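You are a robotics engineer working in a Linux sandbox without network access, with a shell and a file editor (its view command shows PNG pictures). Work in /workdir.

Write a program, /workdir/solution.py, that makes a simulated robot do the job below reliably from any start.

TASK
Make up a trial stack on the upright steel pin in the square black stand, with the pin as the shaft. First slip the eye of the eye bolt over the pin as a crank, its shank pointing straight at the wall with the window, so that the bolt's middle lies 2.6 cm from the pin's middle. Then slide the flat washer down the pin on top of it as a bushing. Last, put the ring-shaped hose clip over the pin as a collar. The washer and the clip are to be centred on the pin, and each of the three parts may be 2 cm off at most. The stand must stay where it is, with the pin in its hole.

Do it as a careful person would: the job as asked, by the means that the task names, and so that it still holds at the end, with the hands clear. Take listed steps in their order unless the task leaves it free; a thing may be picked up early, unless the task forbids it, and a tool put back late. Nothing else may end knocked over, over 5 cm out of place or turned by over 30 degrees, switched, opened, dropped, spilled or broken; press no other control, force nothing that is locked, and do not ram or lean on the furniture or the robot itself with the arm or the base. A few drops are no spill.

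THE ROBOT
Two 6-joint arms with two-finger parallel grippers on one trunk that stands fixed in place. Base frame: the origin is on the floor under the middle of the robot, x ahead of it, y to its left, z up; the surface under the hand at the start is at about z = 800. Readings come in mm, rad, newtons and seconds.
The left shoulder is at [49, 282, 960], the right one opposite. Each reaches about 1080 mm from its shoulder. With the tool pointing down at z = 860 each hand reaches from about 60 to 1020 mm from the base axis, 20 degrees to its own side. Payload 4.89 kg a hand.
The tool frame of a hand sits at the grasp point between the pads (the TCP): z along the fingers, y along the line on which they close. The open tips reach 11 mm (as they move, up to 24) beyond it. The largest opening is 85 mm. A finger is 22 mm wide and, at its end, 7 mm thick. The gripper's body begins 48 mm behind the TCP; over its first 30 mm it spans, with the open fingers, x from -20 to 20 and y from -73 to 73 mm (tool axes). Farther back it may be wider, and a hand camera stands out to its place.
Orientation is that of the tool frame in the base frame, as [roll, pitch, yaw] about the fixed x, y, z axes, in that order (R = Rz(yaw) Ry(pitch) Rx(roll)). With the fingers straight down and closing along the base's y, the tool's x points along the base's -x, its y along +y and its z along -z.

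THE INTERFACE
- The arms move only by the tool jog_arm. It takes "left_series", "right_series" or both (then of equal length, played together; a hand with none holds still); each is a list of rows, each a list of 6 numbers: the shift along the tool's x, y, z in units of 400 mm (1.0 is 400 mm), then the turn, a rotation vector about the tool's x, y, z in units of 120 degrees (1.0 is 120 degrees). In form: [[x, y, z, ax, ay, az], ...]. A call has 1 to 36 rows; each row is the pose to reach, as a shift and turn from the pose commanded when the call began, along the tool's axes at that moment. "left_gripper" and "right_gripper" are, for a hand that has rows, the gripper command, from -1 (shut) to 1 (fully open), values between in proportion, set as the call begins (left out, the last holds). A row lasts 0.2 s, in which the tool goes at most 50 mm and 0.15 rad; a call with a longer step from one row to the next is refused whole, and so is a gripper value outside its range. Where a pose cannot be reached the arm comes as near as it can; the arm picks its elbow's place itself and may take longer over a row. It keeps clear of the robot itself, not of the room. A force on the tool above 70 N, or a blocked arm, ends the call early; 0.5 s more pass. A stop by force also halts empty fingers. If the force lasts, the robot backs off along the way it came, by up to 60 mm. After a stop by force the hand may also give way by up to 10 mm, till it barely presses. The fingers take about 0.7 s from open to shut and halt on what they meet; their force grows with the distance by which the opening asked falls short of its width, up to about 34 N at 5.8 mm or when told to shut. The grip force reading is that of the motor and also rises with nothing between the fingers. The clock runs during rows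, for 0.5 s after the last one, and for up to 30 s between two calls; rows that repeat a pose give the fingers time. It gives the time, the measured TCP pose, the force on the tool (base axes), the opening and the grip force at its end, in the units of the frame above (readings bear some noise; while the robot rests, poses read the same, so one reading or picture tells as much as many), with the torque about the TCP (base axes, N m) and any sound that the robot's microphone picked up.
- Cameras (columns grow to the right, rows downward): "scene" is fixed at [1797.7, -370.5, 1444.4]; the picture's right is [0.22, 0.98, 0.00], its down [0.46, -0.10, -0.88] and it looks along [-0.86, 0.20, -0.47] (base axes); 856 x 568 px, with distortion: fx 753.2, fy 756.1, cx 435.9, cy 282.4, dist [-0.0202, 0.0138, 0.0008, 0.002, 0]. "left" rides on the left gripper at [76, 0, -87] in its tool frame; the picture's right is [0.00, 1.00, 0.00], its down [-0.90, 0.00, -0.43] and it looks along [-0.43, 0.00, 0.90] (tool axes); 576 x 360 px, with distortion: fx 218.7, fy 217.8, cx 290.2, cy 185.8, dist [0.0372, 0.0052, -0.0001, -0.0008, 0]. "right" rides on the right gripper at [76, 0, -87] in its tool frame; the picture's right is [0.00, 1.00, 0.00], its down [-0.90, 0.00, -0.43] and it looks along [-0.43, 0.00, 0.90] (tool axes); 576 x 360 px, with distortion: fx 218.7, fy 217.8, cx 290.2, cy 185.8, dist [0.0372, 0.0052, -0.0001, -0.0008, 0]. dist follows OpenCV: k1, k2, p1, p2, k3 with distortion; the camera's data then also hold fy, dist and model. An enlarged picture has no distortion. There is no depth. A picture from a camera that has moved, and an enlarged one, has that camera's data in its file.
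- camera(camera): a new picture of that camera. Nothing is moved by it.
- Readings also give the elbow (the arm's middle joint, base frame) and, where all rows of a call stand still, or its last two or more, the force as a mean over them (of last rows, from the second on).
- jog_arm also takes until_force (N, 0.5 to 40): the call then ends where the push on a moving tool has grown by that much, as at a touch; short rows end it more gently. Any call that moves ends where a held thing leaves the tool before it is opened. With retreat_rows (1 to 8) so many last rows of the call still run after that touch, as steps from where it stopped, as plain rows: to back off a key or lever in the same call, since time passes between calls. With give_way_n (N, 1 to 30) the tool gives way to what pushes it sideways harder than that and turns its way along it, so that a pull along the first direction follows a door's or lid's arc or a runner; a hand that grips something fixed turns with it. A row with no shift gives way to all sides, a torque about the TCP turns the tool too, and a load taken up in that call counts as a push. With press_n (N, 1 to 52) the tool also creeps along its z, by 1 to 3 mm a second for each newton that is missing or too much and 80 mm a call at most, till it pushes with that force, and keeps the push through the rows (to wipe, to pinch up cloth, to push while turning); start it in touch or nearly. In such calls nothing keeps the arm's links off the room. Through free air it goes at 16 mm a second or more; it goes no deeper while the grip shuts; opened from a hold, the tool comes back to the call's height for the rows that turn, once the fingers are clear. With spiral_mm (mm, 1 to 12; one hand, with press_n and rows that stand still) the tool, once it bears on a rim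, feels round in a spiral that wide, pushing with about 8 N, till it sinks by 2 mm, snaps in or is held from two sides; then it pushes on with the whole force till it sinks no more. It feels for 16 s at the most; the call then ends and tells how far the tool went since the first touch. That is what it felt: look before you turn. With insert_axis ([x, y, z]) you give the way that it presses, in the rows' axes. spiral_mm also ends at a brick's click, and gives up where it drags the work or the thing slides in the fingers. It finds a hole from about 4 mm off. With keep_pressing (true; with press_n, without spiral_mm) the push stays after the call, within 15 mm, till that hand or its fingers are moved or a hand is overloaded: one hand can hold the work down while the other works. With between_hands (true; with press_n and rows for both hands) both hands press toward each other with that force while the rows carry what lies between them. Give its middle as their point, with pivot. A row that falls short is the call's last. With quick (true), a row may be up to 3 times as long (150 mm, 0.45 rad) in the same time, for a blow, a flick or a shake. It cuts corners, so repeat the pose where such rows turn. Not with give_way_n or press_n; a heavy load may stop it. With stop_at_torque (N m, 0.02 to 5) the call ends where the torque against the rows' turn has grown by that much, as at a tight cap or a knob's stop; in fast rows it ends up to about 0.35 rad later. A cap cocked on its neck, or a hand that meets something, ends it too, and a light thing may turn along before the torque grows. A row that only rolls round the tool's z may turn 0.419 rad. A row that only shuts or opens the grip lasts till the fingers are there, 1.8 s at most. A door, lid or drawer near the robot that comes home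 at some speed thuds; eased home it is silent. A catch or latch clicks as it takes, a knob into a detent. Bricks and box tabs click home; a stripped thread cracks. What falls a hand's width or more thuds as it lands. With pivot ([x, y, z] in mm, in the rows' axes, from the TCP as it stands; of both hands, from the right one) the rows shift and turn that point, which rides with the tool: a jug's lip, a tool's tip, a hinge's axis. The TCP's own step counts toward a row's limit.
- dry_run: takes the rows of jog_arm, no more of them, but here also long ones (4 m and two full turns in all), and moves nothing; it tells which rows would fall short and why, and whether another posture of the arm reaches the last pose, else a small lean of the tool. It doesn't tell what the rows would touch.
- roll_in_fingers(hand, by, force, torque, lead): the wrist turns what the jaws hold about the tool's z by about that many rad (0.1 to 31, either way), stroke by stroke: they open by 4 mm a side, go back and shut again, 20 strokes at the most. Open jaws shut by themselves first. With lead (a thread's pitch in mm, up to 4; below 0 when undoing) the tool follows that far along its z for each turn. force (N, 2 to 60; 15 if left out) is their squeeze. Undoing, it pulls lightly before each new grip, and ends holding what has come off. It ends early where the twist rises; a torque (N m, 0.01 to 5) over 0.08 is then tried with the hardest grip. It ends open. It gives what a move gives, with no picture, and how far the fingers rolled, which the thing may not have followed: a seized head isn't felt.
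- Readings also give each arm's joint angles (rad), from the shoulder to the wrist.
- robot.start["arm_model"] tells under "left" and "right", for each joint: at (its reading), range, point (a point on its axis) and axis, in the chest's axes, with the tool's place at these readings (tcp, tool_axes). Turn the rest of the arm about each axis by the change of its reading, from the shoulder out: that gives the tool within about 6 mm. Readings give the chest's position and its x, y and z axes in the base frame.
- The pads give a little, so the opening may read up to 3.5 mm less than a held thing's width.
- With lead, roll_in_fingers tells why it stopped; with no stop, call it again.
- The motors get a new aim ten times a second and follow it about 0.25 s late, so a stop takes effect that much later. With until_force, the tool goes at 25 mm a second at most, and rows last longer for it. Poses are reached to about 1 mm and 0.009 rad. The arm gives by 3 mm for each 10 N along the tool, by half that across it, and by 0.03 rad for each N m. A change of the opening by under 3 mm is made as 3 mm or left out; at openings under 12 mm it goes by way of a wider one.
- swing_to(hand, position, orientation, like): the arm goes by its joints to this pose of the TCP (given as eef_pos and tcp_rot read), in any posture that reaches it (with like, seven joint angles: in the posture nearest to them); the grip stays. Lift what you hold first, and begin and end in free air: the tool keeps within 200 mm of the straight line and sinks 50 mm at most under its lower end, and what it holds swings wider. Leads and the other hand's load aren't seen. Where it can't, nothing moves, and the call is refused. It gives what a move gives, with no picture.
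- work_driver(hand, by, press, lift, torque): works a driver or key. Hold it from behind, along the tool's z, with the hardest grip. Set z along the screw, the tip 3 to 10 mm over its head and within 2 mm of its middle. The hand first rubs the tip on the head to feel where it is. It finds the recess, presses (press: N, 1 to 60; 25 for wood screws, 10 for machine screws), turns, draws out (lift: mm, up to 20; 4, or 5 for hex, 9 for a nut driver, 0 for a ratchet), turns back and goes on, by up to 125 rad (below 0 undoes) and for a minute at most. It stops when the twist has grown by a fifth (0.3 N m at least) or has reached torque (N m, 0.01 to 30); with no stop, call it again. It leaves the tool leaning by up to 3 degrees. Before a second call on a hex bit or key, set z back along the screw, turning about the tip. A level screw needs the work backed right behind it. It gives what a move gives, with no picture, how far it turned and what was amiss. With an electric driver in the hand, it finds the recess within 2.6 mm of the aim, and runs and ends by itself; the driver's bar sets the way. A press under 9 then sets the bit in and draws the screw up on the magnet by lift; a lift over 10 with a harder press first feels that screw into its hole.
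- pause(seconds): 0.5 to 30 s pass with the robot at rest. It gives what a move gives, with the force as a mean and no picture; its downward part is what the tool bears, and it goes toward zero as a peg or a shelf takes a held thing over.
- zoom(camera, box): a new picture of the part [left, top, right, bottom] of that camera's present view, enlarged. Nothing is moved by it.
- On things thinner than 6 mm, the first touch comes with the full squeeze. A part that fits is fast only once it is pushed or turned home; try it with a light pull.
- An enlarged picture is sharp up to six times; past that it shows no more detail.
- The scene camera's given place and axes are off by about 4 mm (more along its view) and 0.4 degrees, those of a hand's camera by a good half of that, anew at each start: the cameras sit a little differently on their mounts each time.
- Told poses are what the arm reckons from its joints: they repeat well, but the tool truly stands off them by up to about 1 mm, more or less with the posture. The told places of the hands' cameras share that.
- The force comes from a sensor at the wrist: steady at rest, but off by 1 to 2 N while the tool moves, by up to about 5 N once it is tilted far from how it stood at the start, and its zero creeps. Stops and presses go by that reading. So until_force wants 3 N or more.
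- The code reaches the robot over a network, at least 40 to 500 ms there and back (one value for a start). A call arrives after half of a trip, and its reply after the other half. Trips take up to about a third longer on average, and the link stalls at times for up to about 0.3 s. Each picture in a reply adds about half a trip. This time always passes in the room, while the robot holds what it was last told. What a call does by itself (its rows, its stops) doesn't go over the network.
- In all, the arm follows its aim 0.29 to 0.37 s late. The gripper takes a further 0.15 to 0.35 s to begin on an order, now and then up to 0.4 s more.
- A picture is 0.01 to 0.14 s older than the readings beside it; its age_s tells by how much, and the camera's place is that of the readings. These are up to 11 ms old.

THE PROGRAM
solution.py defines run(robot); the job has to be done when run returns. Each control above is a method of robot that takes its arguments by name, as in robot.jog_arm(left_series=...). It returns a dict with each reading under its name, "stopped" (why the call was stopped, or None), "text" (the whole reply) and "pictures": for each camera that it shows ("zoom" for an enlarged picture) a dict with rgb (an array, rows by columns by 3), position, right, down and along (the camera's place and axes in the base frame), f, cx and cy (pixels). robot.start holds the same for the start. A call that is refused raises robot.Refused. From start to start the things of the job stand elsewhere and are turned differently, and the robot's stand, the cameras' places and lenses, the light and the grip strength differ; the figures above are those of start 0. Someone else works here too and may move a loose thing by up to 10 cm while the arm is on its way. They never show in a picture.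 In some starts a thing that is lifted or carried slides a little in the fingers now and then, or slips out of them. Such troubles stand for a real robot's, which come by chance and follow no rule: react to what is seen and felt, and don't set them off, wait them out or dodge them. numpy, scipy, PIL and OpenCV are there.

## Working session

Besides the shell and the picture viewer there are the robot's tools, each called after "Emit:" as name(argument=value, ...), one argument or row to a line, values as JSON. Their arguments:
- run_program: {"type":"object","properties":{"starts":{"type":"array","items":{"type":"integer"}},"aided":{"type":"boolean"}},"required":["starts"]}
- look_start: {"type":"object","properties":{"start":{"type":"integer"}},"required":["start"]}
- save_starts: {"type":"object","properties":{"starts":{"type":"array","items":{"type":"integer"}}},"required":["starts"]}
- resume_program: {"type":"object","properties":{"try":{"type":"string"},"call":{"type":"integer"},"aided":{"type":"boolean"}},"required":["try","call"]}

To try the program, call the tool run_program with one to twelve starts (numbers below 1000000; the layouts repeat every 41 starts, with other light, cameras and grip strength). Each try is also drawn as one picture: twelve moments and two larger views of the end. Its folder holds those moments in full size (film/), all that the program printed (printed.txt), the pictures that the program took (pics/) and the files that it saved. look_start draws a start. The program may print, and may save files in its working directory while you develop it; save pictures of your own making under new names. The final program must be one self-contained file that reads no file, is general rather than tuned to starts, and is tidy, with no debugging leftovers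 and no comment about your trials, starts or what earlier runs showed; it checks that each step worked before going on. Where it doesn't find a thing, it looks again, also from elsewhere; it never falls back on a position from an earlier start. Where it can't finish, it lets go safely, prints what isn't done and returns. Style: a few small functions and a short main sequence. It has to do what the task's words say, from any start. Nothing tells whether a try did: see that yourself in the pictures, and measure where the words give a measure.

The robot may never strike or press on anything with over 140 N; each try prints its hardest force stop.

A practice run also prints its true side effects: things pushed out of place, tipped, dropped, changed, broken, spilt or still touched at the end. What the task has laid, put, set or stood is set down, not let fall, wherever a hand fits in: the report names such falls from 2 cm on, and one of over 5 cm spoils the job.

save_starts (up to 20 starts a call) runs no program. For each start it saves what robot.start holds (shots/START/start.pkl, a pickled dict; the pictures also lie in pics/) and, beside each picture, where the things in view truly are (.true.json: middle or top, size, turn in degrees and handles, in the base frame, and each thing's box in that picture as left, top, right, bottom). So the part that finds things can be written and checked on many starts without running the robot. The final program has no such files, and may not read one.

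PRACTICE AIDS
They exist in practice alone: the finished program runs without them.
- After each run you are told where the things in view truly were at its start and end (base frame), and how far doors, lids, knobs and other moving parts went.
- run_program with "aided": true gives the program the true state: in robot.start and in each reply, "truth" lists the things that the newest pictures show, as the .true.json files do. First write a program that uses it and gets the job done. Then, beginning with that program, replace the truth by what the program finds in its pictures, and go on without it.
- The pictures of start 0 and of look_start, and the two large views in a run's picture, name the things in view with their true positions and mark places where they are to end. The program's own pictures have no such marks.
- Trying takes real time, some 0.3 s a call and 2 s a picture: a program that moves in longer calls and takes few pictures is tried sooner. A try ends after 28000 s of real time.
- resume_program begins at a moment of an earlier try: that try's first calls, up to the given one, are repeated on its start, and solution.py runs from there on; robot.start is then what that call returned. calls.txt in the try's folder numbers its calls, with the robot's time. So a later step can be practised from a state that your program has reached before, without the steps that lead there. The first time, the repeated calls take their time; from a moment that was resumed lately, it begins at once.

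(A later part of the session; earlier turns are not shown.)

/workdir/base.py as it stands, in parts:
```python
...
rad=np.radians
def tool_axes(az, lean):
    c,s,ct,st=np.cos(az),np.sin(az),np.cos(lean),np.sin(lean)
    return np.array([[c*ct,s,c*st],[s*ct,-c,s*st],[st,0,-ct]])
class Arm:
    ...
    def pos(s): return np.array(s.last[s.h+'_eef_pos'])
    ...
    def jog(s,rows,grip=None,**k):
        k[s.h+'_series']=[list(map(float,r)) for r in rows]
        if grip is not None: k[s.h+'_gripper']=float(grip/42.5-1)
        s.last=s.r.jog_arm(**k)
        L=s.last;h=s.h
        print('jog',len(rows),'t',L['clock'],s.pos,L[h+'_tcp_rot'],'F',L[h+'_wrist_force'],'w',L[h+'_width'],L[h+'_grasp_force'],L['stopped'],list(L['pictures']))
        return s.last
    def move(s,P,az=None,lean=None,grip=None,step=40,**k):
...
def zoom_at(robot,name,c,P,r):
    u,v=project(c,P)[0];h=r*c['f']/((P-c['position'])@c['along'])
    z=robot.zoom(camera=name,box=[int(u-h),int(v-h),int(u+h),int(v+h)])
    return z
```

```bash
cd /workdir; cut -c1-420 runs/003_start0/printed.txt | grep -v '^left\|^$' | sed 's/stopped in row.*//' ; ls runs/003_start0 runs/003_start0/pics; cat > mont.py <<'E'
import sys
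from PIL import Image, ImageDraw
out,cols,w=sys.argv[1],int(sys.argv[2]),int(sys.argv[3]); fs=sys.argv[4:]
ims=[Image.open(f).convert('RGB') for f in fs]
ims=[i.resize((w,int(i.height*w/i.width)),Image.LANCZOS) for i in ims]
h=max(i.height for i in ims)
W=Image.new('RGB',(cols*w,h*((len(ims)+cols-1)//cols)))
for k,(i,f) in enumerate(zip(ims,fs)):
    ImageDraw.Draw(i).text((3,3),f[-32:],fill=(255,0,0)); W.paste(i,(k%cols*w,k//cols*h))
W.save(out)
E
python3 mont.py pics/a.png 4 440 runs/003_start0/pics/*zoom*.png
```

```text
{'eye bolt': {'name': 'eye bolt', 'centre': [1055.0, -153.0, 804.0], 'size': [85.0, 32.0, 8.0], 'yaw': -90.0, 'tilt': 0, 'foot_top_z': [800.0, 808.0]}, 'white bench': {'name': 'white bench', 'top': [945.0, -250.0, 800.0], 'size': [1560.0, 570.0], 'yaw': -90.0}, 'washer': {'name': 'washer', 'centre': [702.0, -206.0, 801.0], 'size': [24.0, 24.0, 3.0], 'yaw': 73.0, 'tilt': 0, 'foot_top_z': [800.0, 803.0]}, 'hose clip': 
8.03 times; it has an f, cx and cy of its own {'position': array([1797.7, -370.5, 1444.4]), 'right': array([0.22, 0.98, 0.  ]), 'down': array([ 0.46, -0.1 , -0.88]), 'along': array([-0.86,  0.2 , -0.47]), 'f': 6050.1, 'cx': -251.5, 'cy': -124.5, 'age_s': 0.082} (569, 856, 3) ['stopped', 'text', '8.03 times; it has an f, cx and cy of its own', 'truth', 'pictures']
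jog 20 t 5.9 [ 799.5  -99.6 1050. ] [-3.142, -0.436, 0.784] F [-1.2, -1.0, -1.2] w 85.1 0.2 None []
clock: 5.9
right_eef_pos: [799.5, -99.6, 1050.0]
right_tcp_rot: [-3.142, -0.436, 0.784]
right_wrist_force: [-1.2, -1.0, -1.2]
right_wrist_torque: [0.2, -0.22, 0.0]
right_width: 85.1
right_grasp_force: 0.2
right_joint angles: [0.168, 0.553, 0.0, 1.243, 2.161, 1.323, 2.571]
right_elbow: [279.0, -376.0, 1321.9]
right joints allow a turn about the tool's z of: [0.349, -5.585]
chest position: [0.0, 0.0, 960.1]
chest axes: [[1.0, 0.0001, 0.0], [-0.0001, 1.0, 0.0], [0.0, 0.0, 1.0]]
jog 8 t 9.7 [1046.4 -160.8  890.5] [-3.14, -0.7, 0.791] F [-1.1, -0.3, -2.1] w 50.4 0.0 None []
jog 6 t 13.1 [855.3 -32.2 913.7] [-3.141, -0.609, 0.778] F [-1.1, -0.9, -2.1] w 49.9 0.0 None []
jog 6 t 15.6 [ 702.8 -206.8  890.9] [-3.141, -0.008, 0.787] F [0.1, 0.2, 0.2] w 50.4 0.1 None []
jog 3 t 17.5 [ 742.2 -267.   832.7] [-3.141, 0.007, 0.787] F [-0.1, 0.7, 0.2] w 85.1 0.1 None []
jog 3 t 18.8 [ 742.4 -267.   832.2] [3.14, 0.007, 0.787] F [-0.2, 0.3, 0.1] w 85.1 0.0 None []
jog 17 t 22.2 [ 743.3 -267.   810.6] [-3.14, 0.0, 0.787] F [-0.4, 0.2, 0.9] w 85.1 0.3 
clock: 22.2
right_eef_pos: [743.3, -267.0, 810.6]
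right_tcp_rot: [-3.14, 0.0, 0.787]
right_wrist_force: [-0.4, 0.2, 0.9]
right_wrist_torque: [-0.03, -0.04, 0.0]
right_width: 85.1
right_grasp_force: 0.3
right_joint angles: [0.028, 0.695, 0.0, 1.513, 2.208, 1.569, 2.382]
right_elbow: [332.0, -406.0, 1286.0]
right joints allow a turn about the tool's z of: [0.524, -5.411]
chest position: [0.0, 0.0, 960.1]
chest axes: [[1.0, 0.0, 0.0], [0.0, 1.0, 0.0], [0.0, 0.0, 1.0]]

jog 3 t 23.6 [ 743.3 -267.   810.6] [-3.14, 0.0, 0.787] F [-0.3, 0.2, 0.6] w 85.1 0.3 None []
jog 1 t 25.2 [ 742.7 -266.6  832.2] [-3.14, 0.0, 0.787] F [0.1, 0.2, -0.2] w 60.5 0.1 None []
jog 3 t 26.6 [ 742.7 -266.6  832.2] [-3.14, 0.0, 0.787] F [-0.2, 0.3, -0.5] w 60.5 0.0 None []
jog 17 t 29.1 [ 743.2 -266.7  818.8] [-3.14, 0.0, 0.787] F [0.2, -0.2, 0.5] w 60.5 0.1 
jog 3 t 30.5 [ 743.2 -266.8  818.9] [-3.14, 0.0, 0.787] F [0.2, -0.2, 0.4] w 60.5 0.0 None []
jog 1 t 32.1 [ 742.  -266.6  831.6] [-3.14, 0.0, 0.778] F [-0.6, 0.0, -0.3] w 45.1 0.1 None []
jog 3 t 33.5 [ 742.  -266.6  831.6] [-3.14, 0.0, 0.778] F [-0.5, 0.2, 0.1] w 45.1 0.0 None []
jog 16 t 35.6 [ 742.6 -266.5  821.7] [3.133, 0.002, 0.787] F [-0.3, 0.1, 1.3] w 45.1 0.3 
jog 3 t 37.0 [ 742.6 -266.5  821.7] [3.131, 0.002, 0.787] F [-0.4, 0.4, 0.5] w 45.1 0.0 None []
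jog 1 t 38.6 [ 742.9 -266.8  832.1] [-3.14, 0.0, 0.787] F [-0.4, -0.1, 0.1] w 32.3 0.0 None []
jog 3 t 40.0 [ 742.9 -266.8  832.1] [-3.14, 0.0, 0.787] F [-0.4, 0.2, 0.1] w 32.3 0.1 None []
jog 17 t 42.1 [ 743.3 -266.7  823.1] [-3.14, 0.0, 0.787] F [-0.6, -0.1, 1.1] w 32.3 0.2 
jog 3 t 43.5 [ 743.4 -266.7  823.1] [-3.14, 0.0, 0.787] F [-0.2, -0.1, 0.6] w 32.3 0.1 None []
jog 1 t 45.0 [ 742.  -267.3  832.3] [-3.14, 0.0, 0.787] F [-0.5, -0.3, -0.2] w 24.4 0.0 None []
jog 3 t 46.4 [ 742.  -267.4  832.3] [-3.14, 0.0, 0.787] F [-0.4, 0.3, -0.3] w 24.4 0.0 None []
jog 17 t 48.5 [ 742.3 -267.3  823.8] [-3.14, 0.0, 0.778] F [-0.6, 0.0, 0.7] w 24.4 0.1 
jog 3 t 49.8 [ 742.3 -267.3  823.8] [-3.14, 0.0, 0.778] F [0.1, 0.2, 0.7] w 24.4 0.1 None []
jog 1 t 51.4 [ 742.7 -266.3  831.8] [-3.14, 0.0, 0.787] F [-0.3, 0.1, -0.1] w 8.4 0.0 None []
jog 3 t 52.8 [ 742.7 -266.3  831.8] [-3.14, 0.0, 0.787] F [0.0, -0.2, -0.2] w 8.4 0.0 None []
jog 16 t 54.8 [ 742.8 -267.   824.2] [-3.14, 0.0, 0.787] F [-0.5, 0.4, 0.9] w 8.4 0.1 
jog 3 t 56.2 [ 742.8 -266.9  824.2] [-3.14, 0.0, 0.787] F [0.0, 0.0, 0.5] w 8.4 0.0 None []
jog 1 t 57.8 [ 742.6 -267.1  832.2] [-3.14, 0.0, 0.787] F [0.0, 0.0, 0.0] w 0.0 27.7 None []
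jog 3 t 59.1 [ 742.6 -267.   832.1] [-3.14, 0.0, 0.787] F [-0.3, 0.0, 0.0] w 0.0 27.6 None []
jog 17 t 61.1 [ 743.  -267.   823.9] [3.136, -0.005, 0.787] F [-0.4, 0.1, 0.9] w 0.0 27.3 
jog 3 t 62.5 [ 743.  -267.   823.9] [3.136, -0.005, 0.787] F [-0.4, 0.1, 0.7] w 0.0 26.9 None []
jog 2 t 63.7 [ 742.6 -265.8  899.1] [3.138, 0.007, 0.787] F [0.1, 0.1, -0.3] w 0.0 27.2 None []
{'stopped': None, 'text': 'right hand would fall short: row 1 (row 1: joint 3 at its end (1 is at the shoulder); short by 566.0 mm and 0.0 rad; no clear posture reaches the last pose from here)', 'right hand would fall short': 'row 1 (row 1: joint 3 at its end (1 is at the shoulder); short by 566.0 mm and 0.0 rad; no clear posture reaches the last pose from here)', 'truth': [{'name': 'eye bolt', 'centre': [1055.0, -1
runs/003_start0:
calls.txt
film
film.png
pics
printed.txt
solution.py

runs/003_start0/pics:
000_left.json
000_left.png
000_right.json
000_right.png
000_scene.json
000_scene.png
001_zoom.json
001_zoom.png
002_zoom.json
002_zoom.png
003_zoom.json
003_zoom.png
004_zoom.json
004_zoom.png
007_right.json
007_right.png
008_scene.json
008_scene.png
010_right.json
010_right.png
011_zoom.json
011_zoom.png
014_right.json
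014_right.png
015_zoom.json
015_zoom.png
017_right.json
017_right.png
018_zoom.json
018_zoom.png
```

View /workdir/pics/a.png

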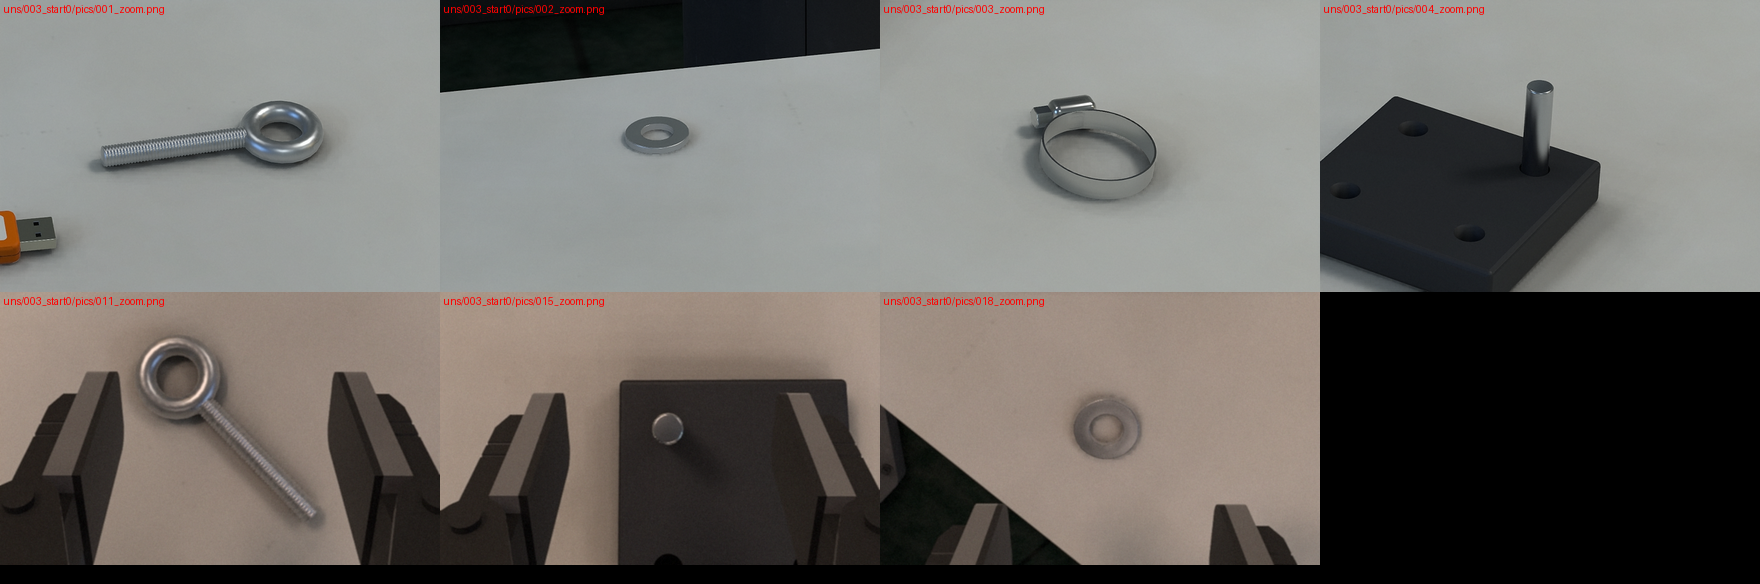

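View /workdir/runs/003_start0/film.png

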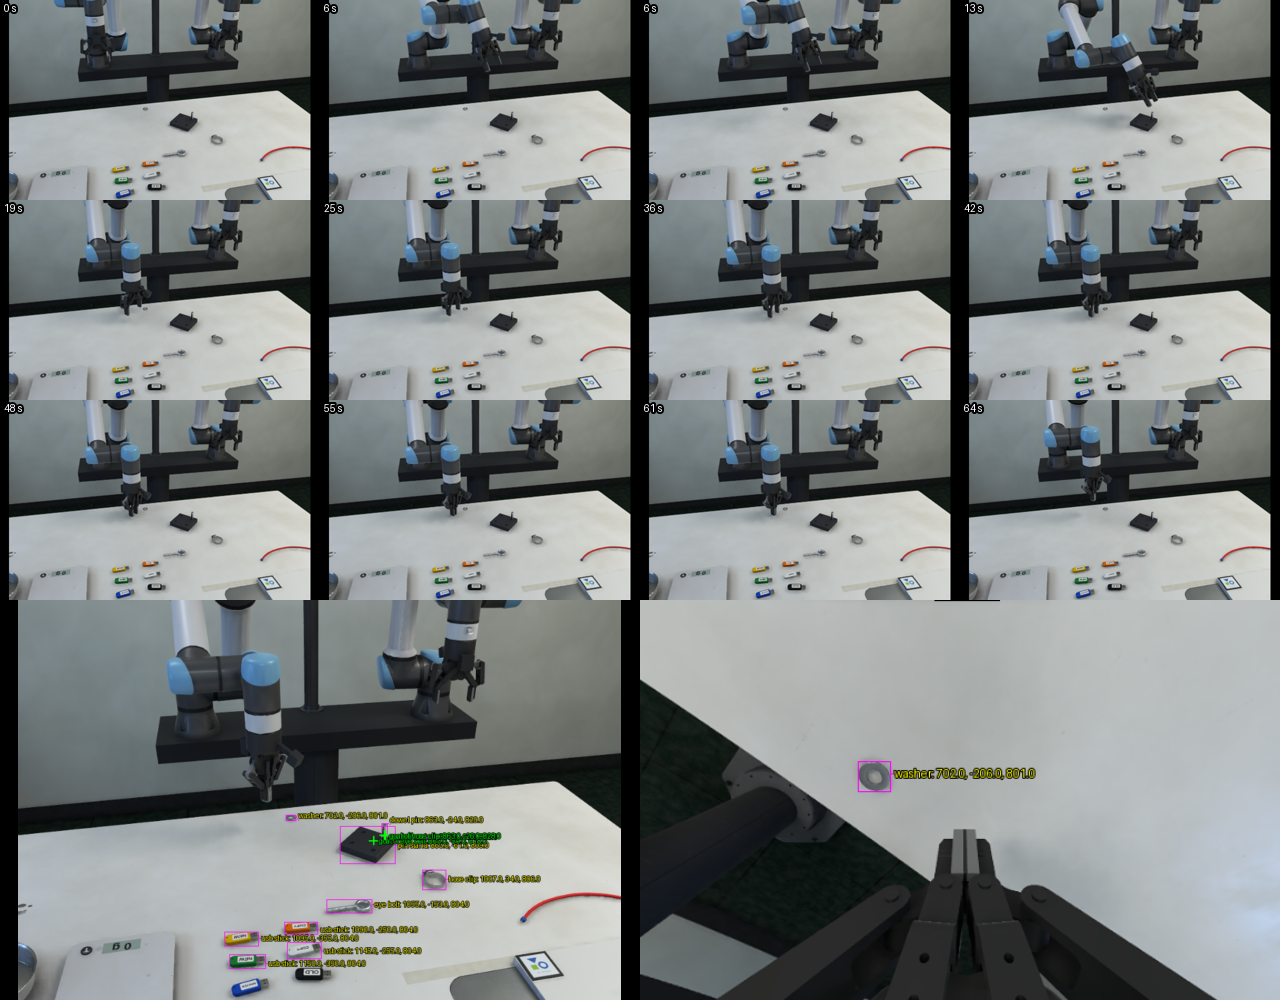

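```bash
cd /workdir; cat base.py > solution.py; cat >> solution.py <<'E'
def truth(robot,n):
    T={t['name']:t for t in robot.pause(seconds=.5)['truth']}
    print('   TRUTH',{k:v for k,v in T.get(n,{}).items() if k!='box'})
def snap(robot,a,G):
    P=a.pos+a.R@G
    zoom_at(robot,'scene',robot.start['pictures']['scene'],P,50)
    robot.zoom(camera=a.h,box=[170,150,410,300])
def job(robot,a,n,P,az,lean,dia,hc,zend,pin,az2=None):
    R=tool_axes(az,lean);tip=24.3-dia**2/830
    s=(min(hc/np.tan(lean+1e-6),22*np.cos(lean))-hc*np.tan(lean))/2
    G=np.array([-11,0,tip])+R.T@np.array([s*np.cos(az),s*np.sin(az),hc])
    P=np.array([P[0],P[1],800+hc])
    a.move(P-R@G+[0,0,100],az,lean,grip=dia+16)
    a.move(P-R@G+[0,0,15])
    a.move(P-R@G-[0,0,6],step=2,until_force=3)
    print('expected',P-R@G)
    a.move(np.r_[(P-R@G)[:2],a.pos[2]+.3+np.cos(lean)*((dia+16)**2-dia**2)/830])
    a.jog([[0]*6],grip=0)
    truth(robot,n);snap(robot,a,G)
    a.move(P-R@G+[0,0,65],step=15)
    truth(robot,n);snap(robot,a,G)
    az=az if az2 is None else az2
    R=tool_axes(az,lean)
    Q=np.array([pin[0],pin[1],854+hc])
    a.move(Q-R@G+[0,0,11],az,step=20)
    a.move(Q-R@G+[0,0,4],step=5)
    truth(robot,n);snap(robot,a,G)
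    a.move(Q-R@G+[0,0,-42],step=2,until_force=4)
    truth(robot,n);snap(robot,a,G)
    a.jog([[0]*6],grip=dia+12)
    a.move(Q-R@G+[0,0,20],step=15)
    truth(robot,n);snap(robot,a,G)
def run(robot):
    T={t['name']:np.array(t['centre']) for t in robot.start['truth'] if 'centre' in t}
    a=Arm(robot,'right');b=Arm(robot,'left')
    pin=T['dowel pin']
    job(robot,a,'eye bolt',T['eye bolt']+[0,26.5,0],rad(45),rad(40),32,4,818,pin)
    job(robot,a,'washer',T['washer'],rad(45),rad(0),24,1.3,826,pin)
    a.move([650,-350,1000])
    job(robot,b,'hose clip',T['hose clip']+[3.5,0,0],rad(320),rad(35),42,7,826,pin)
    b.move([650,350,1000])
E
```

```text
(no output)
```

Emit:
run_program(
  starts=[0],
  aided=true,
)

```text
start 0: the program ran to its end; ended at 97 s after 80 calls; force stops 0; side effects: none; picture: runs/004_start0/film.png
truly, at the start (base frame, mm): eye bolt middle [1055.0, -153.0, 804.0], turned -90.0 degrees; white bench top [945.0, -250.0, 800.0], turned -90.0 degrees; washer middle [702.0, -206.0, 801.0], turned 73.0 degrees; hose clip middle [1007.0, 34.0, 806.0], turned -89.0 degrees; dowel pin middle [863.0, -24.0, 829.0], turned -135.0 degrees
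truly, at the end (base frame, mm): eye bolt middle [1096.0, -73.0, 804.0], turned -74.0 degrees; white bench top [945.0, -250.0, 800.0], turned -90.0 degrees; washer middle [700.0, -204.0, 801.0], turned 74.0 degrees; hose clip middle [1037.0, 8.0, 806.0], turned -90.0 degrees; pin stand middle [863.0, -61.0, 809.0], turned -135.0 degrees; dowel pin middle [863.0, -24.0, 829.0], turned -135.0 degrees
4.0, 'tilt': 0, 'foot_top_z': [800.0, 803.0]}
jog 11 t 63.3 [ 651.5 -350.7 1000.9] [-3.14, -0.001, 0.791] F [-0.6, 0.1, 0.0] w 36.1 0.0 None []
jog 21 t 68.3 [1006.    38.5  925.2] [3.133, -0.607, -0.694] F [-1.4, 0.7, -0.8] w 58.3 0.1 None []
jog 3 t 69.7 [1005.9   37.9  839.6] [-3.133, -0.614, -0.705] F [-1.6, 0.8, -0.2] w 58.3 0.1 None []
jog 11 t 72.6 [1006.    38.   822.1] [-3.134, -0.613, -0.703] F [-1.7, 0.8, -0.1] w 58.3 0.2 stopped in row 11 (left hand): the force on the tool changed by as much as was asked; the commanded pose now lies on the row's line, as far along as the tool got []
expected [1005.71   38.02  824.47]
jog 1 t 73.6 [1006.    38.3  824.4] [3.135, -0.609, -0.688] F [-1.3, 0.5, -0.6] w 58.3 0.1 None []
jog 1 t 75.6 [1006.    38.3  824.9] [3.134, -0.612, -0.688] F [-1.2, 0.0, 1.9] w 42.0 33.3 None []
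   TRUTH {'name': 'hose clip', 'centre': [1007.0, 34.0, 806.0], 'size': [42.0, 49.0, 12.0], 'yaw': -90.0, 'tilt': 0, 'foot_top_z': [800.0, 812.0]}
jog 5 t 79.0 [1005.5   37.3  888.1] [-3.138, -0.609, -0.702] F [-1.5, 0.3, -1.1] w 30.8 0.2 stopped in row 5 (left hand): the held thing left the tool; the commanded pose is now the measured one []
   TRUTH {'name': 'hose clip', 'centre': [1037.0, 8.0, 806.0], 'size': [42.0, 49.0, 12.0], 'yaw': -90.0, 'tilt': 0, 'foot_top_z': [800.0, 812.0]}
jog 8 t 83.1 [858.2 -19.8 889.7] [-3.138, -0.611, -0.702] F [-1.0, 0.1, -1.2] w 0.0 26.2 None []
jog 2 t 84.3 [858.1 -19.8 882.4] [3.135, -0.613, -0.696] F [-1.0, 0.3, -0.4] w 0.0 25.6 None []
   TRUTH {'name': 'hose clip', 'centre': [1037.0, 8.0, 806.0], 'size': [42.0, 49.0, 12.0], 'yaw': -90.0, 'tilt': 0, 'foot_top_z': [800.0, 812.0]}
jog 23 t 87.6 [858.  -20.1 879.7] [-3.138, -0.609, -0.692] F [-1.0, 0.2, 0.3] w 0.0 26.3 stopped in row 5 (left hand): the force on the tool changed by as much as was asked; the commanded pose now lies on the row's line, as far along as the tool got []
   TRUTH {'name': 'hose clip', 'centre': [1037.0, 8.0, 806.0], 'size': [42.0, 49.0, 12.0], 'yaw': -90.0, 'tilt': 0, 'foot_top_z': [800.0, 812.0]}
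jog 1 t 90.9 [858.  -20.1 879.6] [-3.138, -0.609, -0.692] F [-0.9, 0.0, -0.3] w 53.9 0.1 None []
jog 2 t 92.1 [858.  -20.2 898.4] [-3.14, -0.609, -0.702] F [-1.3, 0.2, -1.3] w 53.9 0.0 None []
   TRUTH {'name': 'hose clip', 'centre': [1037.0, 8.0, 806.0], 'size': [42.0, 49.0, 12.0], 'yaw': -90.0, 'tilt': 0, 'foot_top_z': [800.0, 812.0]}
jog 11 t 96.8 [650.9 350.9 999.1] [3.138, -0.618, -0.697] F [-1.4, 0.0, -0.5] w 53.9 0.0 None []
```

```bash
cd /workdir; d=$(ls -d runs/*|tail -1); cut -c1-220 $d/printed.txt | sed 's/(right hand).*//;s/(left hand).*//' ; python3 mont.py pics/a.png 6 320 $d/pics/*zoom*.png
```

```text
jog 21 t 5.0 [1049.5 -131.   924.1] [-3.135, -0.696, 0.785] F [-1.4, -0.7, -2.0] w 48.4 0.2 None []
jog 3 t 6.4 [1050.3 -131.7  839.6] [3.138, -0.7, 0.783] F [-1.4, -0.8, -2.2] w 48.4 0.1 None []
jog 11 t 9.5 [1050.5 -131.9  822.9] [3.14, -0.7, 0.79] F [-1.5, -0.5, -1.2] w 48.4 0.4 stopped in row 11 
expected [1049.98 -131.52  824.74]
jog 1 t 10.5 [1049.7 -130.8  824.3] [3.138, -0.7, 0.783] F [-1.1, -0.9, -2.6] w 48.4 0.0 None []
jog 1 t 12.4 [1049.8 -131.6  825. ] [3.138, -0.702, 0.784] F [-0.6, -0.4, 0.3] w 0.0 25.3 None []
   TRUTH {'name': 'eye bolt', 'centre': [1096.0, -73.0, 804.0], 'size': [85.0, 32.0, 8.0], 'yaw': -74.0, 'tilt': 0, 'foot_top_z': [800.0, 808.0]}
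jog 5 t 15.9 [1049.8 -130.9  889.7] [-3.141, -0.693, 0.791] F [-1.0, -0.3, -2.7] w 0.0 25.9 None []
   TRUTH {'name': 'eye bolt', 'centre': [1096.0, -73.0, 804.0], 'size': [85.0, 32.0, 8.0], 'yaw': -74.0, 'tilt': 0, 'foot_top_z': [800.0, 808.0]}
jog 11 t 20.7 [858.7 -28.1 889.3] [3.14, -0.696, 0.782] F [-1.1, -0.7, -2.7] w 0.0 24.6 None []
jog 2 t 21.8 [858.4 -29.4 882.5] [-3.141, -0.694, 0.782] F [-1.3, -0.4, -2.0] w 0.0 25.3 None []
   TRUTH {'name': 'eye bolt', 'centre': [1096.0, -73.0, 804.0], 'size': [85.0, 32.0, 8.0], 'yaw': -74.0, 'tilt': 0, 'foot_top_z': [800.0, 808.0]}
jog 23 t 25.3 [858.1 -29.4 879.1] [-3.136, -0.703, 0.787] F [-1.3, -0.6, -1.5] w 0.0 25.6 stopped in row 5 
   TRUTH {'name': 'eye bolt', 'centre': [1096.0, -73.0, 804.0], 'size': [85.0, 32.0, 8.0], 'yaw': -74.0, 'tilt': 0, 'foot_top_z': [800.0, 808.0]}
jog 1 t 28.6 [858.  -29.4 879.2] [-3.136, -0.703, 0.785] F [-0.6, -0.5, -2.1] w 44.4 0.1 None []
jog 2 t 29.8 [857.9 -28.4 898.1] [3.142, -0.694, 0.791] F [-1.0, -0.5, -2.3] w 44.4 0.1 None []
   TRUTH {'name': 'eye bolt', 'centre': [1096.0, -73.0, 804.0], 'size': [85.0, 32.0, 8.0], 'yaw': -74.0, 'tilt': 0, 'foot_top_z': [800.0, 808.0]}
jog 6 t 33.6 [ 700.7 -205.   922.8] [3.142, -0.01, 0.782] F [0.0, 0.4, 0.2] w 40.5 0.1 None []
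jog 3 t 35.0 [ 702.5 -207.   838.9] [3.14, 0.005, 0.782] F [-0.6, 0.2, 0.5] w 40.5 0.0 None []
jog 11 t 37.9 [ 702.1 -205.9  822.2] [3.14, 0.005, 0.782] F [-0.2, -0.1, 1.2] w 40.5 0.3 stopped in row 11 
expected [ 702.   -206.    823.61]
jog 1 t 38.8 [ 701.9 -206.   823.7] [-3.138, -0.002, 0.791] F [-0.6, 0.0, 0.3] w 40.5 0.0 None []
jog 1 t 40.6 [ 701.7 -206.   826.2] [3.142, -0.003, 0.791] F [0.1, -0.2, 1.2] w 0.0 24.2 stopped in row 1 
   TRUTH {'name': 'washer', 'centre': [700.0, -204.0, 801.0], 'size': [24.0, 24.0, 3.0], 'yaw': 74.0, 'tilt': 0, 'foot_top_z': [800.0, 803.0]}
jog 5 t 43.4 [ 701.6 -205.8  854.9] [3.142, -0.005, 0.791] F [-0.3, 0.1, -0.3] w 0.0 23.7 stopped in row 3 
   TRUTH {'name': 'washer', 'centre': [700.0, -204.0, 801.0], 'size': [24.0, 24.0, 3.0], 'yaw': 74.0, 'tilt': 0, 'foot_top_z': [800.0, 803.0]}
jog 13 t 48.5 [863.2 -23.8 889. ] [-3.14, -0.002, 0.782] F [-0.2, -0.2, 0.0] w 0.0 23.5 None []
jog 2 t 49.7 [863.2 -24.2 881.5] [3.138, 0.005, 0.791] F [0.0, 0.1, 0.4] w 0.0 23.3 None []
   TRUTH {'name': 'washer', 'centre': [700.0, -204.0, 801.0], 'size': [24.0, 24.0, 3.0], 'yaw': 74.0, 'tilt': 0, 'foot_top_z': [800.0, 803.0]}
jog 23 t 53.1 [863.1 -24.6 877.7] [-3.14, -0.002, 0.782] F [-0.2, 0.0, 0.8] w 0.0 23.4 stopped in row 5 
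   TRUTH {'name': 'washer', 'centre': [700.0, -204.0, 801.0], 'size': [24.0, 24.0, 3.0], 'yaw': 74.0, 'tilt': 0, 'foot_top_z': [800.0, 803.0]}
jog 1 t 56.4 [862.1 -24.3 877.5] [-3.14, -0.002, 0.782] F [-0.2, -0.2, 0.2] w 36.1 0.1 None []
jog 2 t 57.6 [863.4 -24.5 896.7] [-3.14, -0.002, 0.782] F [-0.2, 0.0, -0.3] w 36.1 0.1 None []
   TRUTH {'name': 'washer', 'centre': [700.0, -204.0, 801.0], 'size': [24.0, 24.0, 3.0], 'yaw': 74.0, 'tilt': 0, 'foot_top_z': [800.0, 803.0]}
jog 11 t 63.3 [ 651.5 -350.7 1000.9] [-3.14, -0.001, 0.791] F [-0.6, 0.1, 0.0] w 36.1 0.0 None []
jog 21 t 68.3 [1006.    38.5  925.2] [3.133, -0.607, -0.694] F [-1.4, 0.7, -0.8] w 58.3 0.1 None []
jog 3 t 69.7 [1005.9   37.9  839.6] [-3.133, -0.614, -0.705] F [-1.6, 0.8, -0.2] w 58.3 0.1 None []
jog 11 t 72.6 [1006.    38.   822.1] [-3.134, -0.613, -0.703] F [-1.7, 0.8, -0.1] w 58.3 0.2 stopped in row 11 
expected [1005.71   38.02  824.47]
jog 1 t 73.6 [1006.    38.3  824.4] [3.135, -0.609, -0.688] F [-1.3, 0.5, -0.6] w 58.3 0.1 None []
jog 1 t 75.6 [1006.    38.3  824.9] [3.134, -0.612, -0.688] F [-1.2, 0.0, 1.9] w 42.0 33.3 None []
   TRUTH {'name': 'hose clip', 'centre': [1007.0, 34.0, 806.0], 'size': [42.0, 49.0, 12.0], 'yaw': -90.0, 'tilt': 0, 'foot_top_z': [800.0, 812.0]}
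jog 5 t 79.0 [1005.5   37.3  888.1] [-3.138, -0.609, -0.702] F [-1.5, 0.3, -1.1] w 30.8 0.2 stopped in row 5 
   TRUTH {'name': 'hose clip', 'centre': [1037.0, 8.0, 806.0], 'size': [42.0, 49.0, 12.0], 'yaw': -90.0, 'tilt': 0, 'foot_top_z': [800.0, 812.0]}
jog 8 t 83.1 [858.2 -19.8 889.7] [-3.138, -0.611, -0.702] F [-1.0, 0.1, -1.2] w 0.0 26.2 None []
jog 2 t 84.3 [858.1 -19.8 882.4] [3.135, -0.613, -0.696] F [-1.0, 0.3, -0.4] w 0.0 25.6 None []
   TRUTH {'name': 'hose clip', 'centre': [1037.0, 8.0, 806.0], 'size': [42.0, 49.0, 12.0], 'yaw': -90.0, 'tilt': 0, 'foot_top_z': [800.0, 812.0]}
jog 23 t 87.6 [858.  -20.1 879.7] [-3.138, -0.609, -0.692] F [-1.0, 0.2, 0.3] w 0.0 26.3 stopped in row 5 
   TRUTH {'name': 'hose clip', 'centre': [1037.0, 8.0, 806.0], 'size': [42.0, 49.0, 12.0], 'yaw': -90.0, 'tilt': 0, 'foot_top_z': [800.0, 812.0]}
jog 1 t 90.9 [858.  -20.1 879.6] [-3.138, -0.609, -0.692] F [-0.9, 0.0, -0.3] w 53.9 0.1 None []
jog 2 t 92.1 [858.  -20.2 898.4] [-3.14, -0.609, -0.702] F [-1.3, 0.2, -1.3] w 53.9 0.0 None []
   TRUTH {'name': 'hose clip', 'centre': [1037.0, 8.0, 806.0], 'size': [42.0, 49.0, 12.0], 'yaw': -90.0, 'tilt': 0, 'foot_top_z': [800.0, 812.0]}
jog 11 t 96.8 [650.9 350.9 999.1] [3.138, -0.618, -0.697] F [-1.4, 0.0, -0.5] w 53.9 0.0 None []
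```

View /workdir/pics/a.png

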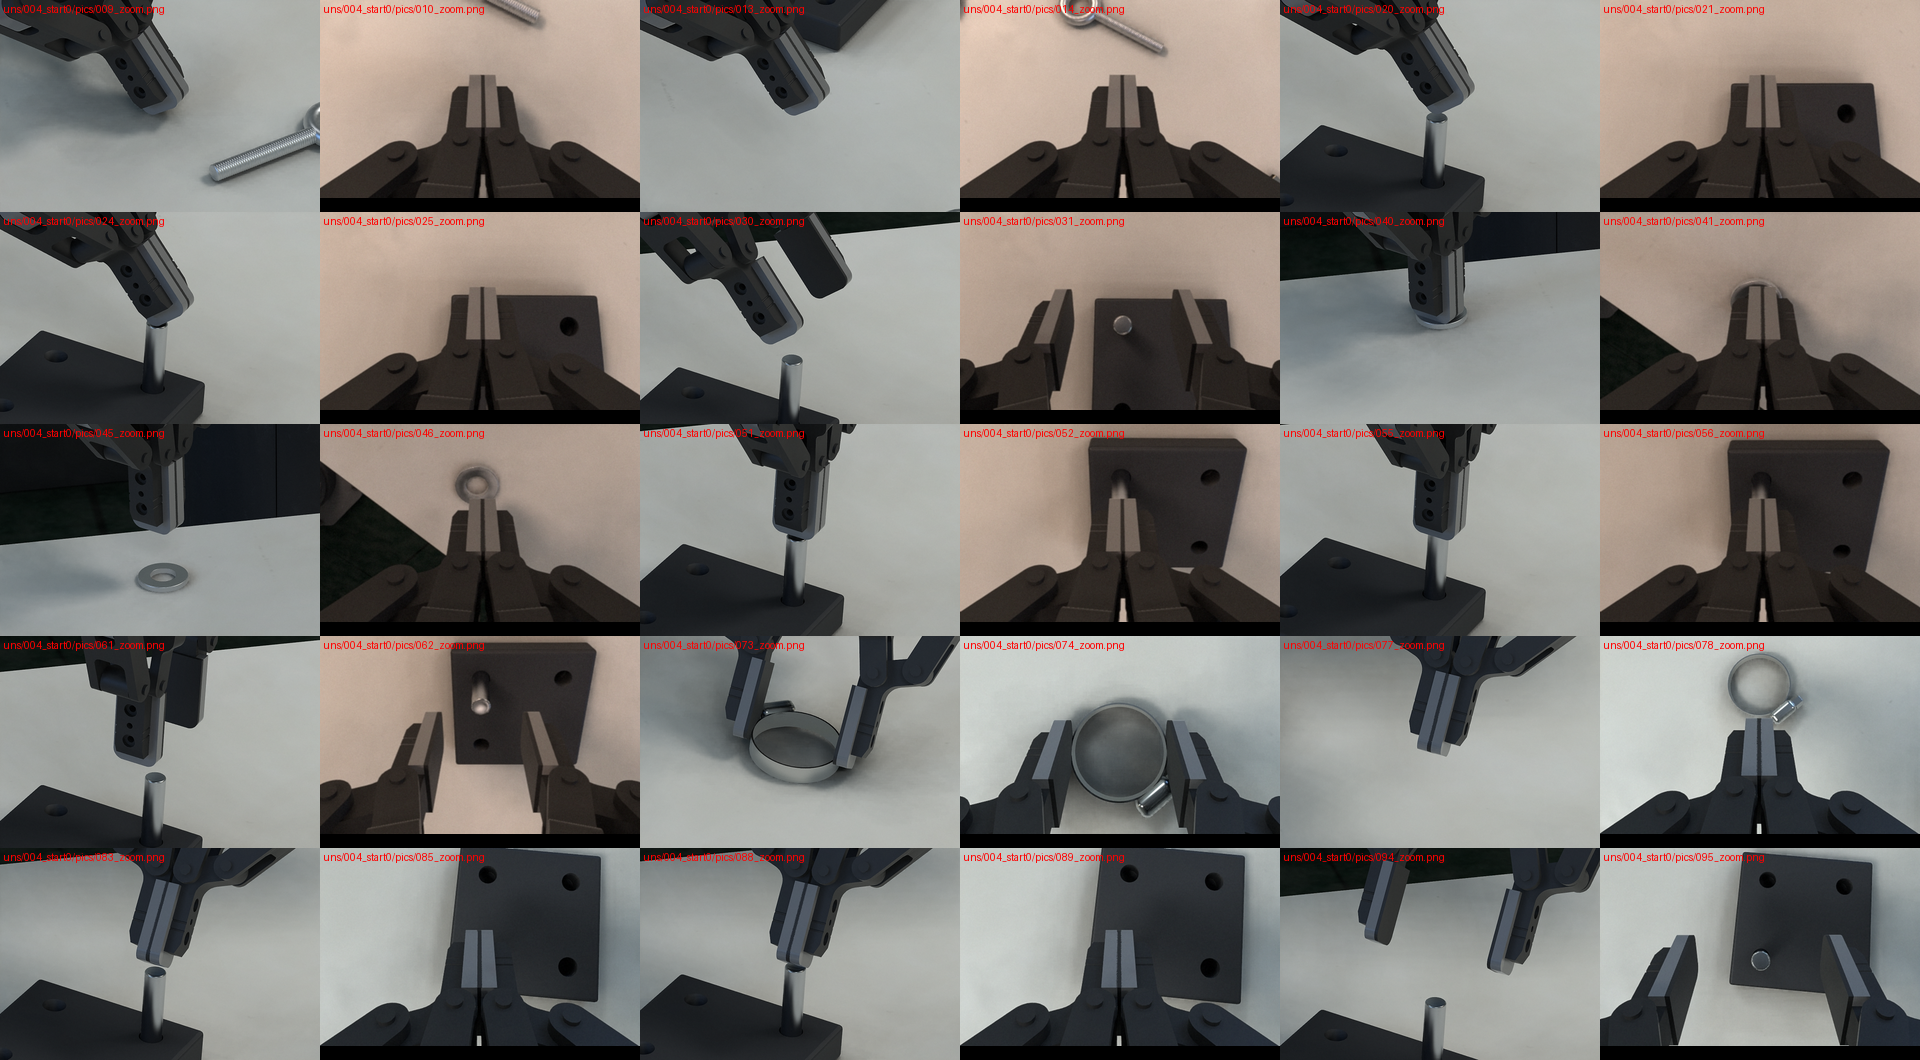

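```bash
cd /workdir; grep -n "stopped in row [13] " runs/004_start0/printed.txt | cut -c1-400
sed -i "s/print('jog',len(rows).*/if L['stopped'] and 'as much as was asked' not in L['stopped']: print('  STOP',L['stopped'][:120])/" base.py
cat >> base.py <<'E'
def tipz(w): return np.interp(w,[0,8,24,32,45,60,85],[24.1,24.2,23.8,23.1,21.7,18.8,10.6])
def truth(robot,a,n,tag=''):
    L=robot.pause(seconds=.5);h=a.h
    T={t['name']:t for t in L['truth']}
    t=T[n]
    print(tag,a.pos,'F',L[h+'_wrist_force'],'w',L[h+'_width'],L[h+'_grasp_force'],'|',t['centre'],t['yaw'],t['tilt'],t['foot_top_z'])
    return t
def snap(robot,a,G,both=True):
    P=a.pos+a.R@G
    zoom_at(robot,'scene',robot.start['pictures']['scene'],P,45)
    if both: robot.zoom(camera=a.h,box=[170,150,410,300])
def centre(t):
    y=rad(t['yaw']);c=np.array(t['centre'])
    if t['name']=='eye bolt': return c-26.5*np.array([np.cos(y),np.sin(y),0])
    if t['name']=='hose clip': return c+3.5*np.array([-np.sin(y),np.cos(y),0])
    return c
E
cat base.py > solution.py; cat >> solution.py <<'E'
def job(robot,a,n,az,lean,dia,hc,short,ds=0,pic=False):
    print('==',n,np.degrees(lean),short,ds)
    P=centre(truth(robot,a,n,'before'))
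    R=tool_axes(az,lean);tip=tipz(dia)
    s=(min(hc/np.tan(lean+1e-6),22*np.cos(lean))-hc*np.tan(lean))/2+ds
    G=np.array([-11,0,tip])+R.T@np.array([s*np.cos(az),s*np.sin(az),hc])
    P=np.array([P[0],P[1],800+hc])
    a.move(P-R@G+[0,0,30],az,lean,grip=dia+8)
    a.move(P-R@G-[0,0,6],step=3,until_force=3)
    a.move(np.r_[(P-R@G)[:2],a.pos[2]+np.cos(lean)*(tipz(dia)-tipz(dia+8))])
    a.jog([[0]*6]*3,grip=dia-short)
    truth(robot,a,n,'shut')
    a.move(P-R@G+[0,0,15],step=5)
    truth(robot,a,n,'lift')
    if pic: snap(robot,a,G)
    robot.pause(seconds=8)
    truth(robot,a,n,'wait')
    a.move(P-R@G-[0,0,3],step=3,until_force=3)
    a.jog([[0]*6]*2,grip=dia+10)
    a.move(P-R@G+[0,0,30],step=15)
def run(robot):
    a=Arm(robot,'right');b=Arm(robot,'left')
    a.move([700,-200,900],rad(45))
    for lean,short in [(0,1),(0,2),(0,3),(0,4),(6,2)]:
        job(robot,a,'washer',rad(45),rad(lean),24,1.3,short,pic=short==2)
    a.move([1000,-130,900],rad(45),rad(40))
    for short,ds in [(1,0),(2,0),(2,-2),(3,-2)]:
        job(robot,a,'eye bolt',rad(45),rad(40),32,4,short,ds,pic=short==2)
    a.move([650,-350,1000])
    b.move([950,50,950],rad(320),rad(35))
    for short,ds in [(1,0),(2,0),(2,-3),(4,-3)]:
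        job(robot,b,'hose clip',rad(320),rad(35),42,7,short,ds,pic=short==2)
E
```

```text
23:jog 1 t 40.6 [ 701.7 -206.   826.2] [3.142, -0.003, 0.791] F [0.1, -0.2, 1.2] w 0.0 24.2 stopped in row 1 (right hand): the held thing left the tool; the commanded pose is now the measured one []
25:jog 5 t 43.4 [ 701.6 -205.8  854.9] [3.142, -0.005, 0.791] F [-0.3, 0.1, -0.3] w 0.0 23.7 stopped in row 3 (right hand): the held thing left the tool; the commanded pose is now the measured one []
```

Emit:
run_program(
  starts=[0],
  aided=true,
)

```text
start 0: the program ran to its end; ended at 366 s after 185 calls; force stops 0; side effects: none; picture: runs/005_start0/film.png
truly, at the start (base frame, mm): eye bolt middle [1055.0, -153.0, 804.0], turned -90.0 degrees; white bench top [945.0, -250.0, 800.0], turned -90.0 degrees; washer middle [702.0, -206.0, 801.0], turned 73.0 degrees; hose clip middle [1007.0, 34.0, 806.0], turned -89.0 degrees; dowel pin middle [863.0, -24.0, 829.0], turned -135.0 degrees
truly, at the end (base frame, mm): eye bolt middle [1056.0, -155.0, 804.0], turned -93.0 degrees; white bench top [945.0, -250.0, 800.0], turned -90.0 degrees; washer middle [702.0, -204.0, 801.0], turned 74.0 degrees; hose clip middle [1065.0, -36.0, 806.0], turned -40.0 degrees; dowel pin middle [863.0, -24.0, 829.0], turned -135.0 degrees; pin stand middle [863.0, -61.0, 809.0], turned -135.0 degrees; crimp pin middle [1154.0, 144.0, 803.0], turned -59.0 degrees; camera target plate middle [1267.0, 104.0, 813.0], turned -91.0 degrees; usb stick middle [1090.0, -250.0, 804.0], turned -94.0 degrees; usb stick middle [1145.0, -255.0, 804.0], turned -85.0 degrees; usb stick middle [1200.0, -250.0, 804.0], turned -102.0 degrees; red test lead middle [1146.0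, 344.0, 803.0]; usb stick middle [1095.0, -355.0, 804.0], turned -87.0 degrees; usb stick middle [1150.0, -350.0, 804.0], turned -96.0 degrees; usb stick middle [1205.0, -350.0, 804.0], turned -82.0 degrees
00.0, 808.0]
lift [1053.6 -131.2  840. ] F [-1.5, -0.6, -2.8] w 31.7 4.0 | [1055.0, -154.0, 819.0] -94.0 0 [815.0, 823.0]
wait [1053.6 -131.2  840. ] F [-1.3, -0.7, -2.5] w 31.7 4.4 | [1055.0, -154.0, 819.0] -94.0 0 [815.0, 823.0]
== eye bolt 40.0 3 -2
before [1053.1 -130.9  854.5] F [-1.2, -0.3, -2.3] w 42.5 0.1 | [1056.0, -154.0, 804.0] -93.0 0 [800.0, 808.0]
shut [1053.4 -131.3  824.7] F [-1.6, -0.5, -1.8] w 31.7 11.7 | [1056.0, -154.0, 804.0] -93.0 0 [800.0, 808.0]
lift [1053.6 -131.3  839.5] F [-1.9, -0.5, -2.9] w 31.7 12.2 | [1055.0, -154.0, 818.0] -94.0 1 [814.0, 823.0]
wait [1053.6 -131.3  839.5] F [-1.7, -0.5, -2.4] w 31.7 12.0 | [1055.0, -154.0, 818.0] -94.0 1 [814.0, 823.0]
== hose clip 35.0 1 0
before [950.   49.8 950.3] F [-0.6, 1.3, -0.7] w 85.1 0.0 | [1007.0, 34.0, 806.0] -89.0 0 [800.0, 812.0]
shut [1005.4   37.6  824.6] F [-1.5, -0.1, 0.8] w 41.6 0.7 | [1065.0, -36.0, 806.0] -40.0 0 [800.0, 812.0]
lift [1006.6   38.1  839.2] F [-1.3, 0.8, -1.4] w 41.1 0.0 | [1065.0, -36.0, 806.0] -40.0 0 [800.0, 812.0]
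wait [1006.6   38.1  839.2] F [-1.6, 0.6, -1.4] w 41.1 0.0 | [1065.0, -36.0, 806.0] -40.0 0 [800.0, 812.0]
== hose clip 35.0 2 0
before [1005.2   38.6  854.1] F [-1.0, 0.1, -0.7] w 52.4 0.1 | [1065.0, -36.0, 806.0] -40.0 0 [800.0, 812.0]
shut [1021.6   15.6  852.7] F [-1.3, 0.6, -0.9] w 40.5 0.0 | [1065.0, -36.0, 806.0] -40.0 0 [800.0, 812.0]
lift [1021.4   14.7  852.5] F [-0.8, 1.3, -0.9] w 40.5 0.1 | [1065.0, -36.0, 806.0] -40.0 0 [800.0, 812.0]
wait [1021.4   14.7  852.5] F [-1.2, 1.0, -0.8] w 40.5 0.1 | [1065.0, -36.0, 806.0] -40.0 0 [800.0, 812.0]
== hose clip 35.0 2 -3
before [1021.    13.9  851.5] F [-1.8, 1.7, -0.9] w 52.4 0.1 | [1065.0, -36.0, 806.0] -40.0 0 [800.0, 812.0]
shut [1020.8   10.8  849.3] F [-1.2, 0.3, -1.1] w 40.5 0.1 | [1065.0, -36.0, 806.0] -40.0 0 [800.0, 812.0]
lift [1020.8   10.8  849.2] F [-1.4, 0.6, -0.9] w 40.5 0.0 | [1065.0, -36.0, 806.0] -40.0 0 [800.0, 812.0]
wait [1020.8   10.8  849.2] F [-1.4, 0.5, -0.8] w 40.5 0.1 | [1065.0, -36.0, 806.0] -40.0 0 [800.0, 812.0]
== hose clip 35.0 4 -3
before [1020.     9.1  848.4] F [-1.2, 0.4, -1.0] w 52.4 0.1 | [1065.0, -36.0, 806.0] -40.0 0 [800.0, 812.0]
shut [1019.6    7.4  847.3] F [-1.5, 1.5, -0.8] w 38.5 0.0 | [1065.0, -36.0, 806.0] -40.0 0 [800.0, 812.0]
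lift [1019.5    7.3  847.3] F [-1.2, 1.1, -1.0] w 38.5 0.1 | [1065.0, -36.0, 806.0] -40.0 0 [800.0, 812.0]
wait [1019.5    7.3  847.3] F [-1.3, 1.1, -1.2] w 38.5 0.0 | [1065.0, -36.0, 806.0] -40.0 0 [800.0, 812.0]
```

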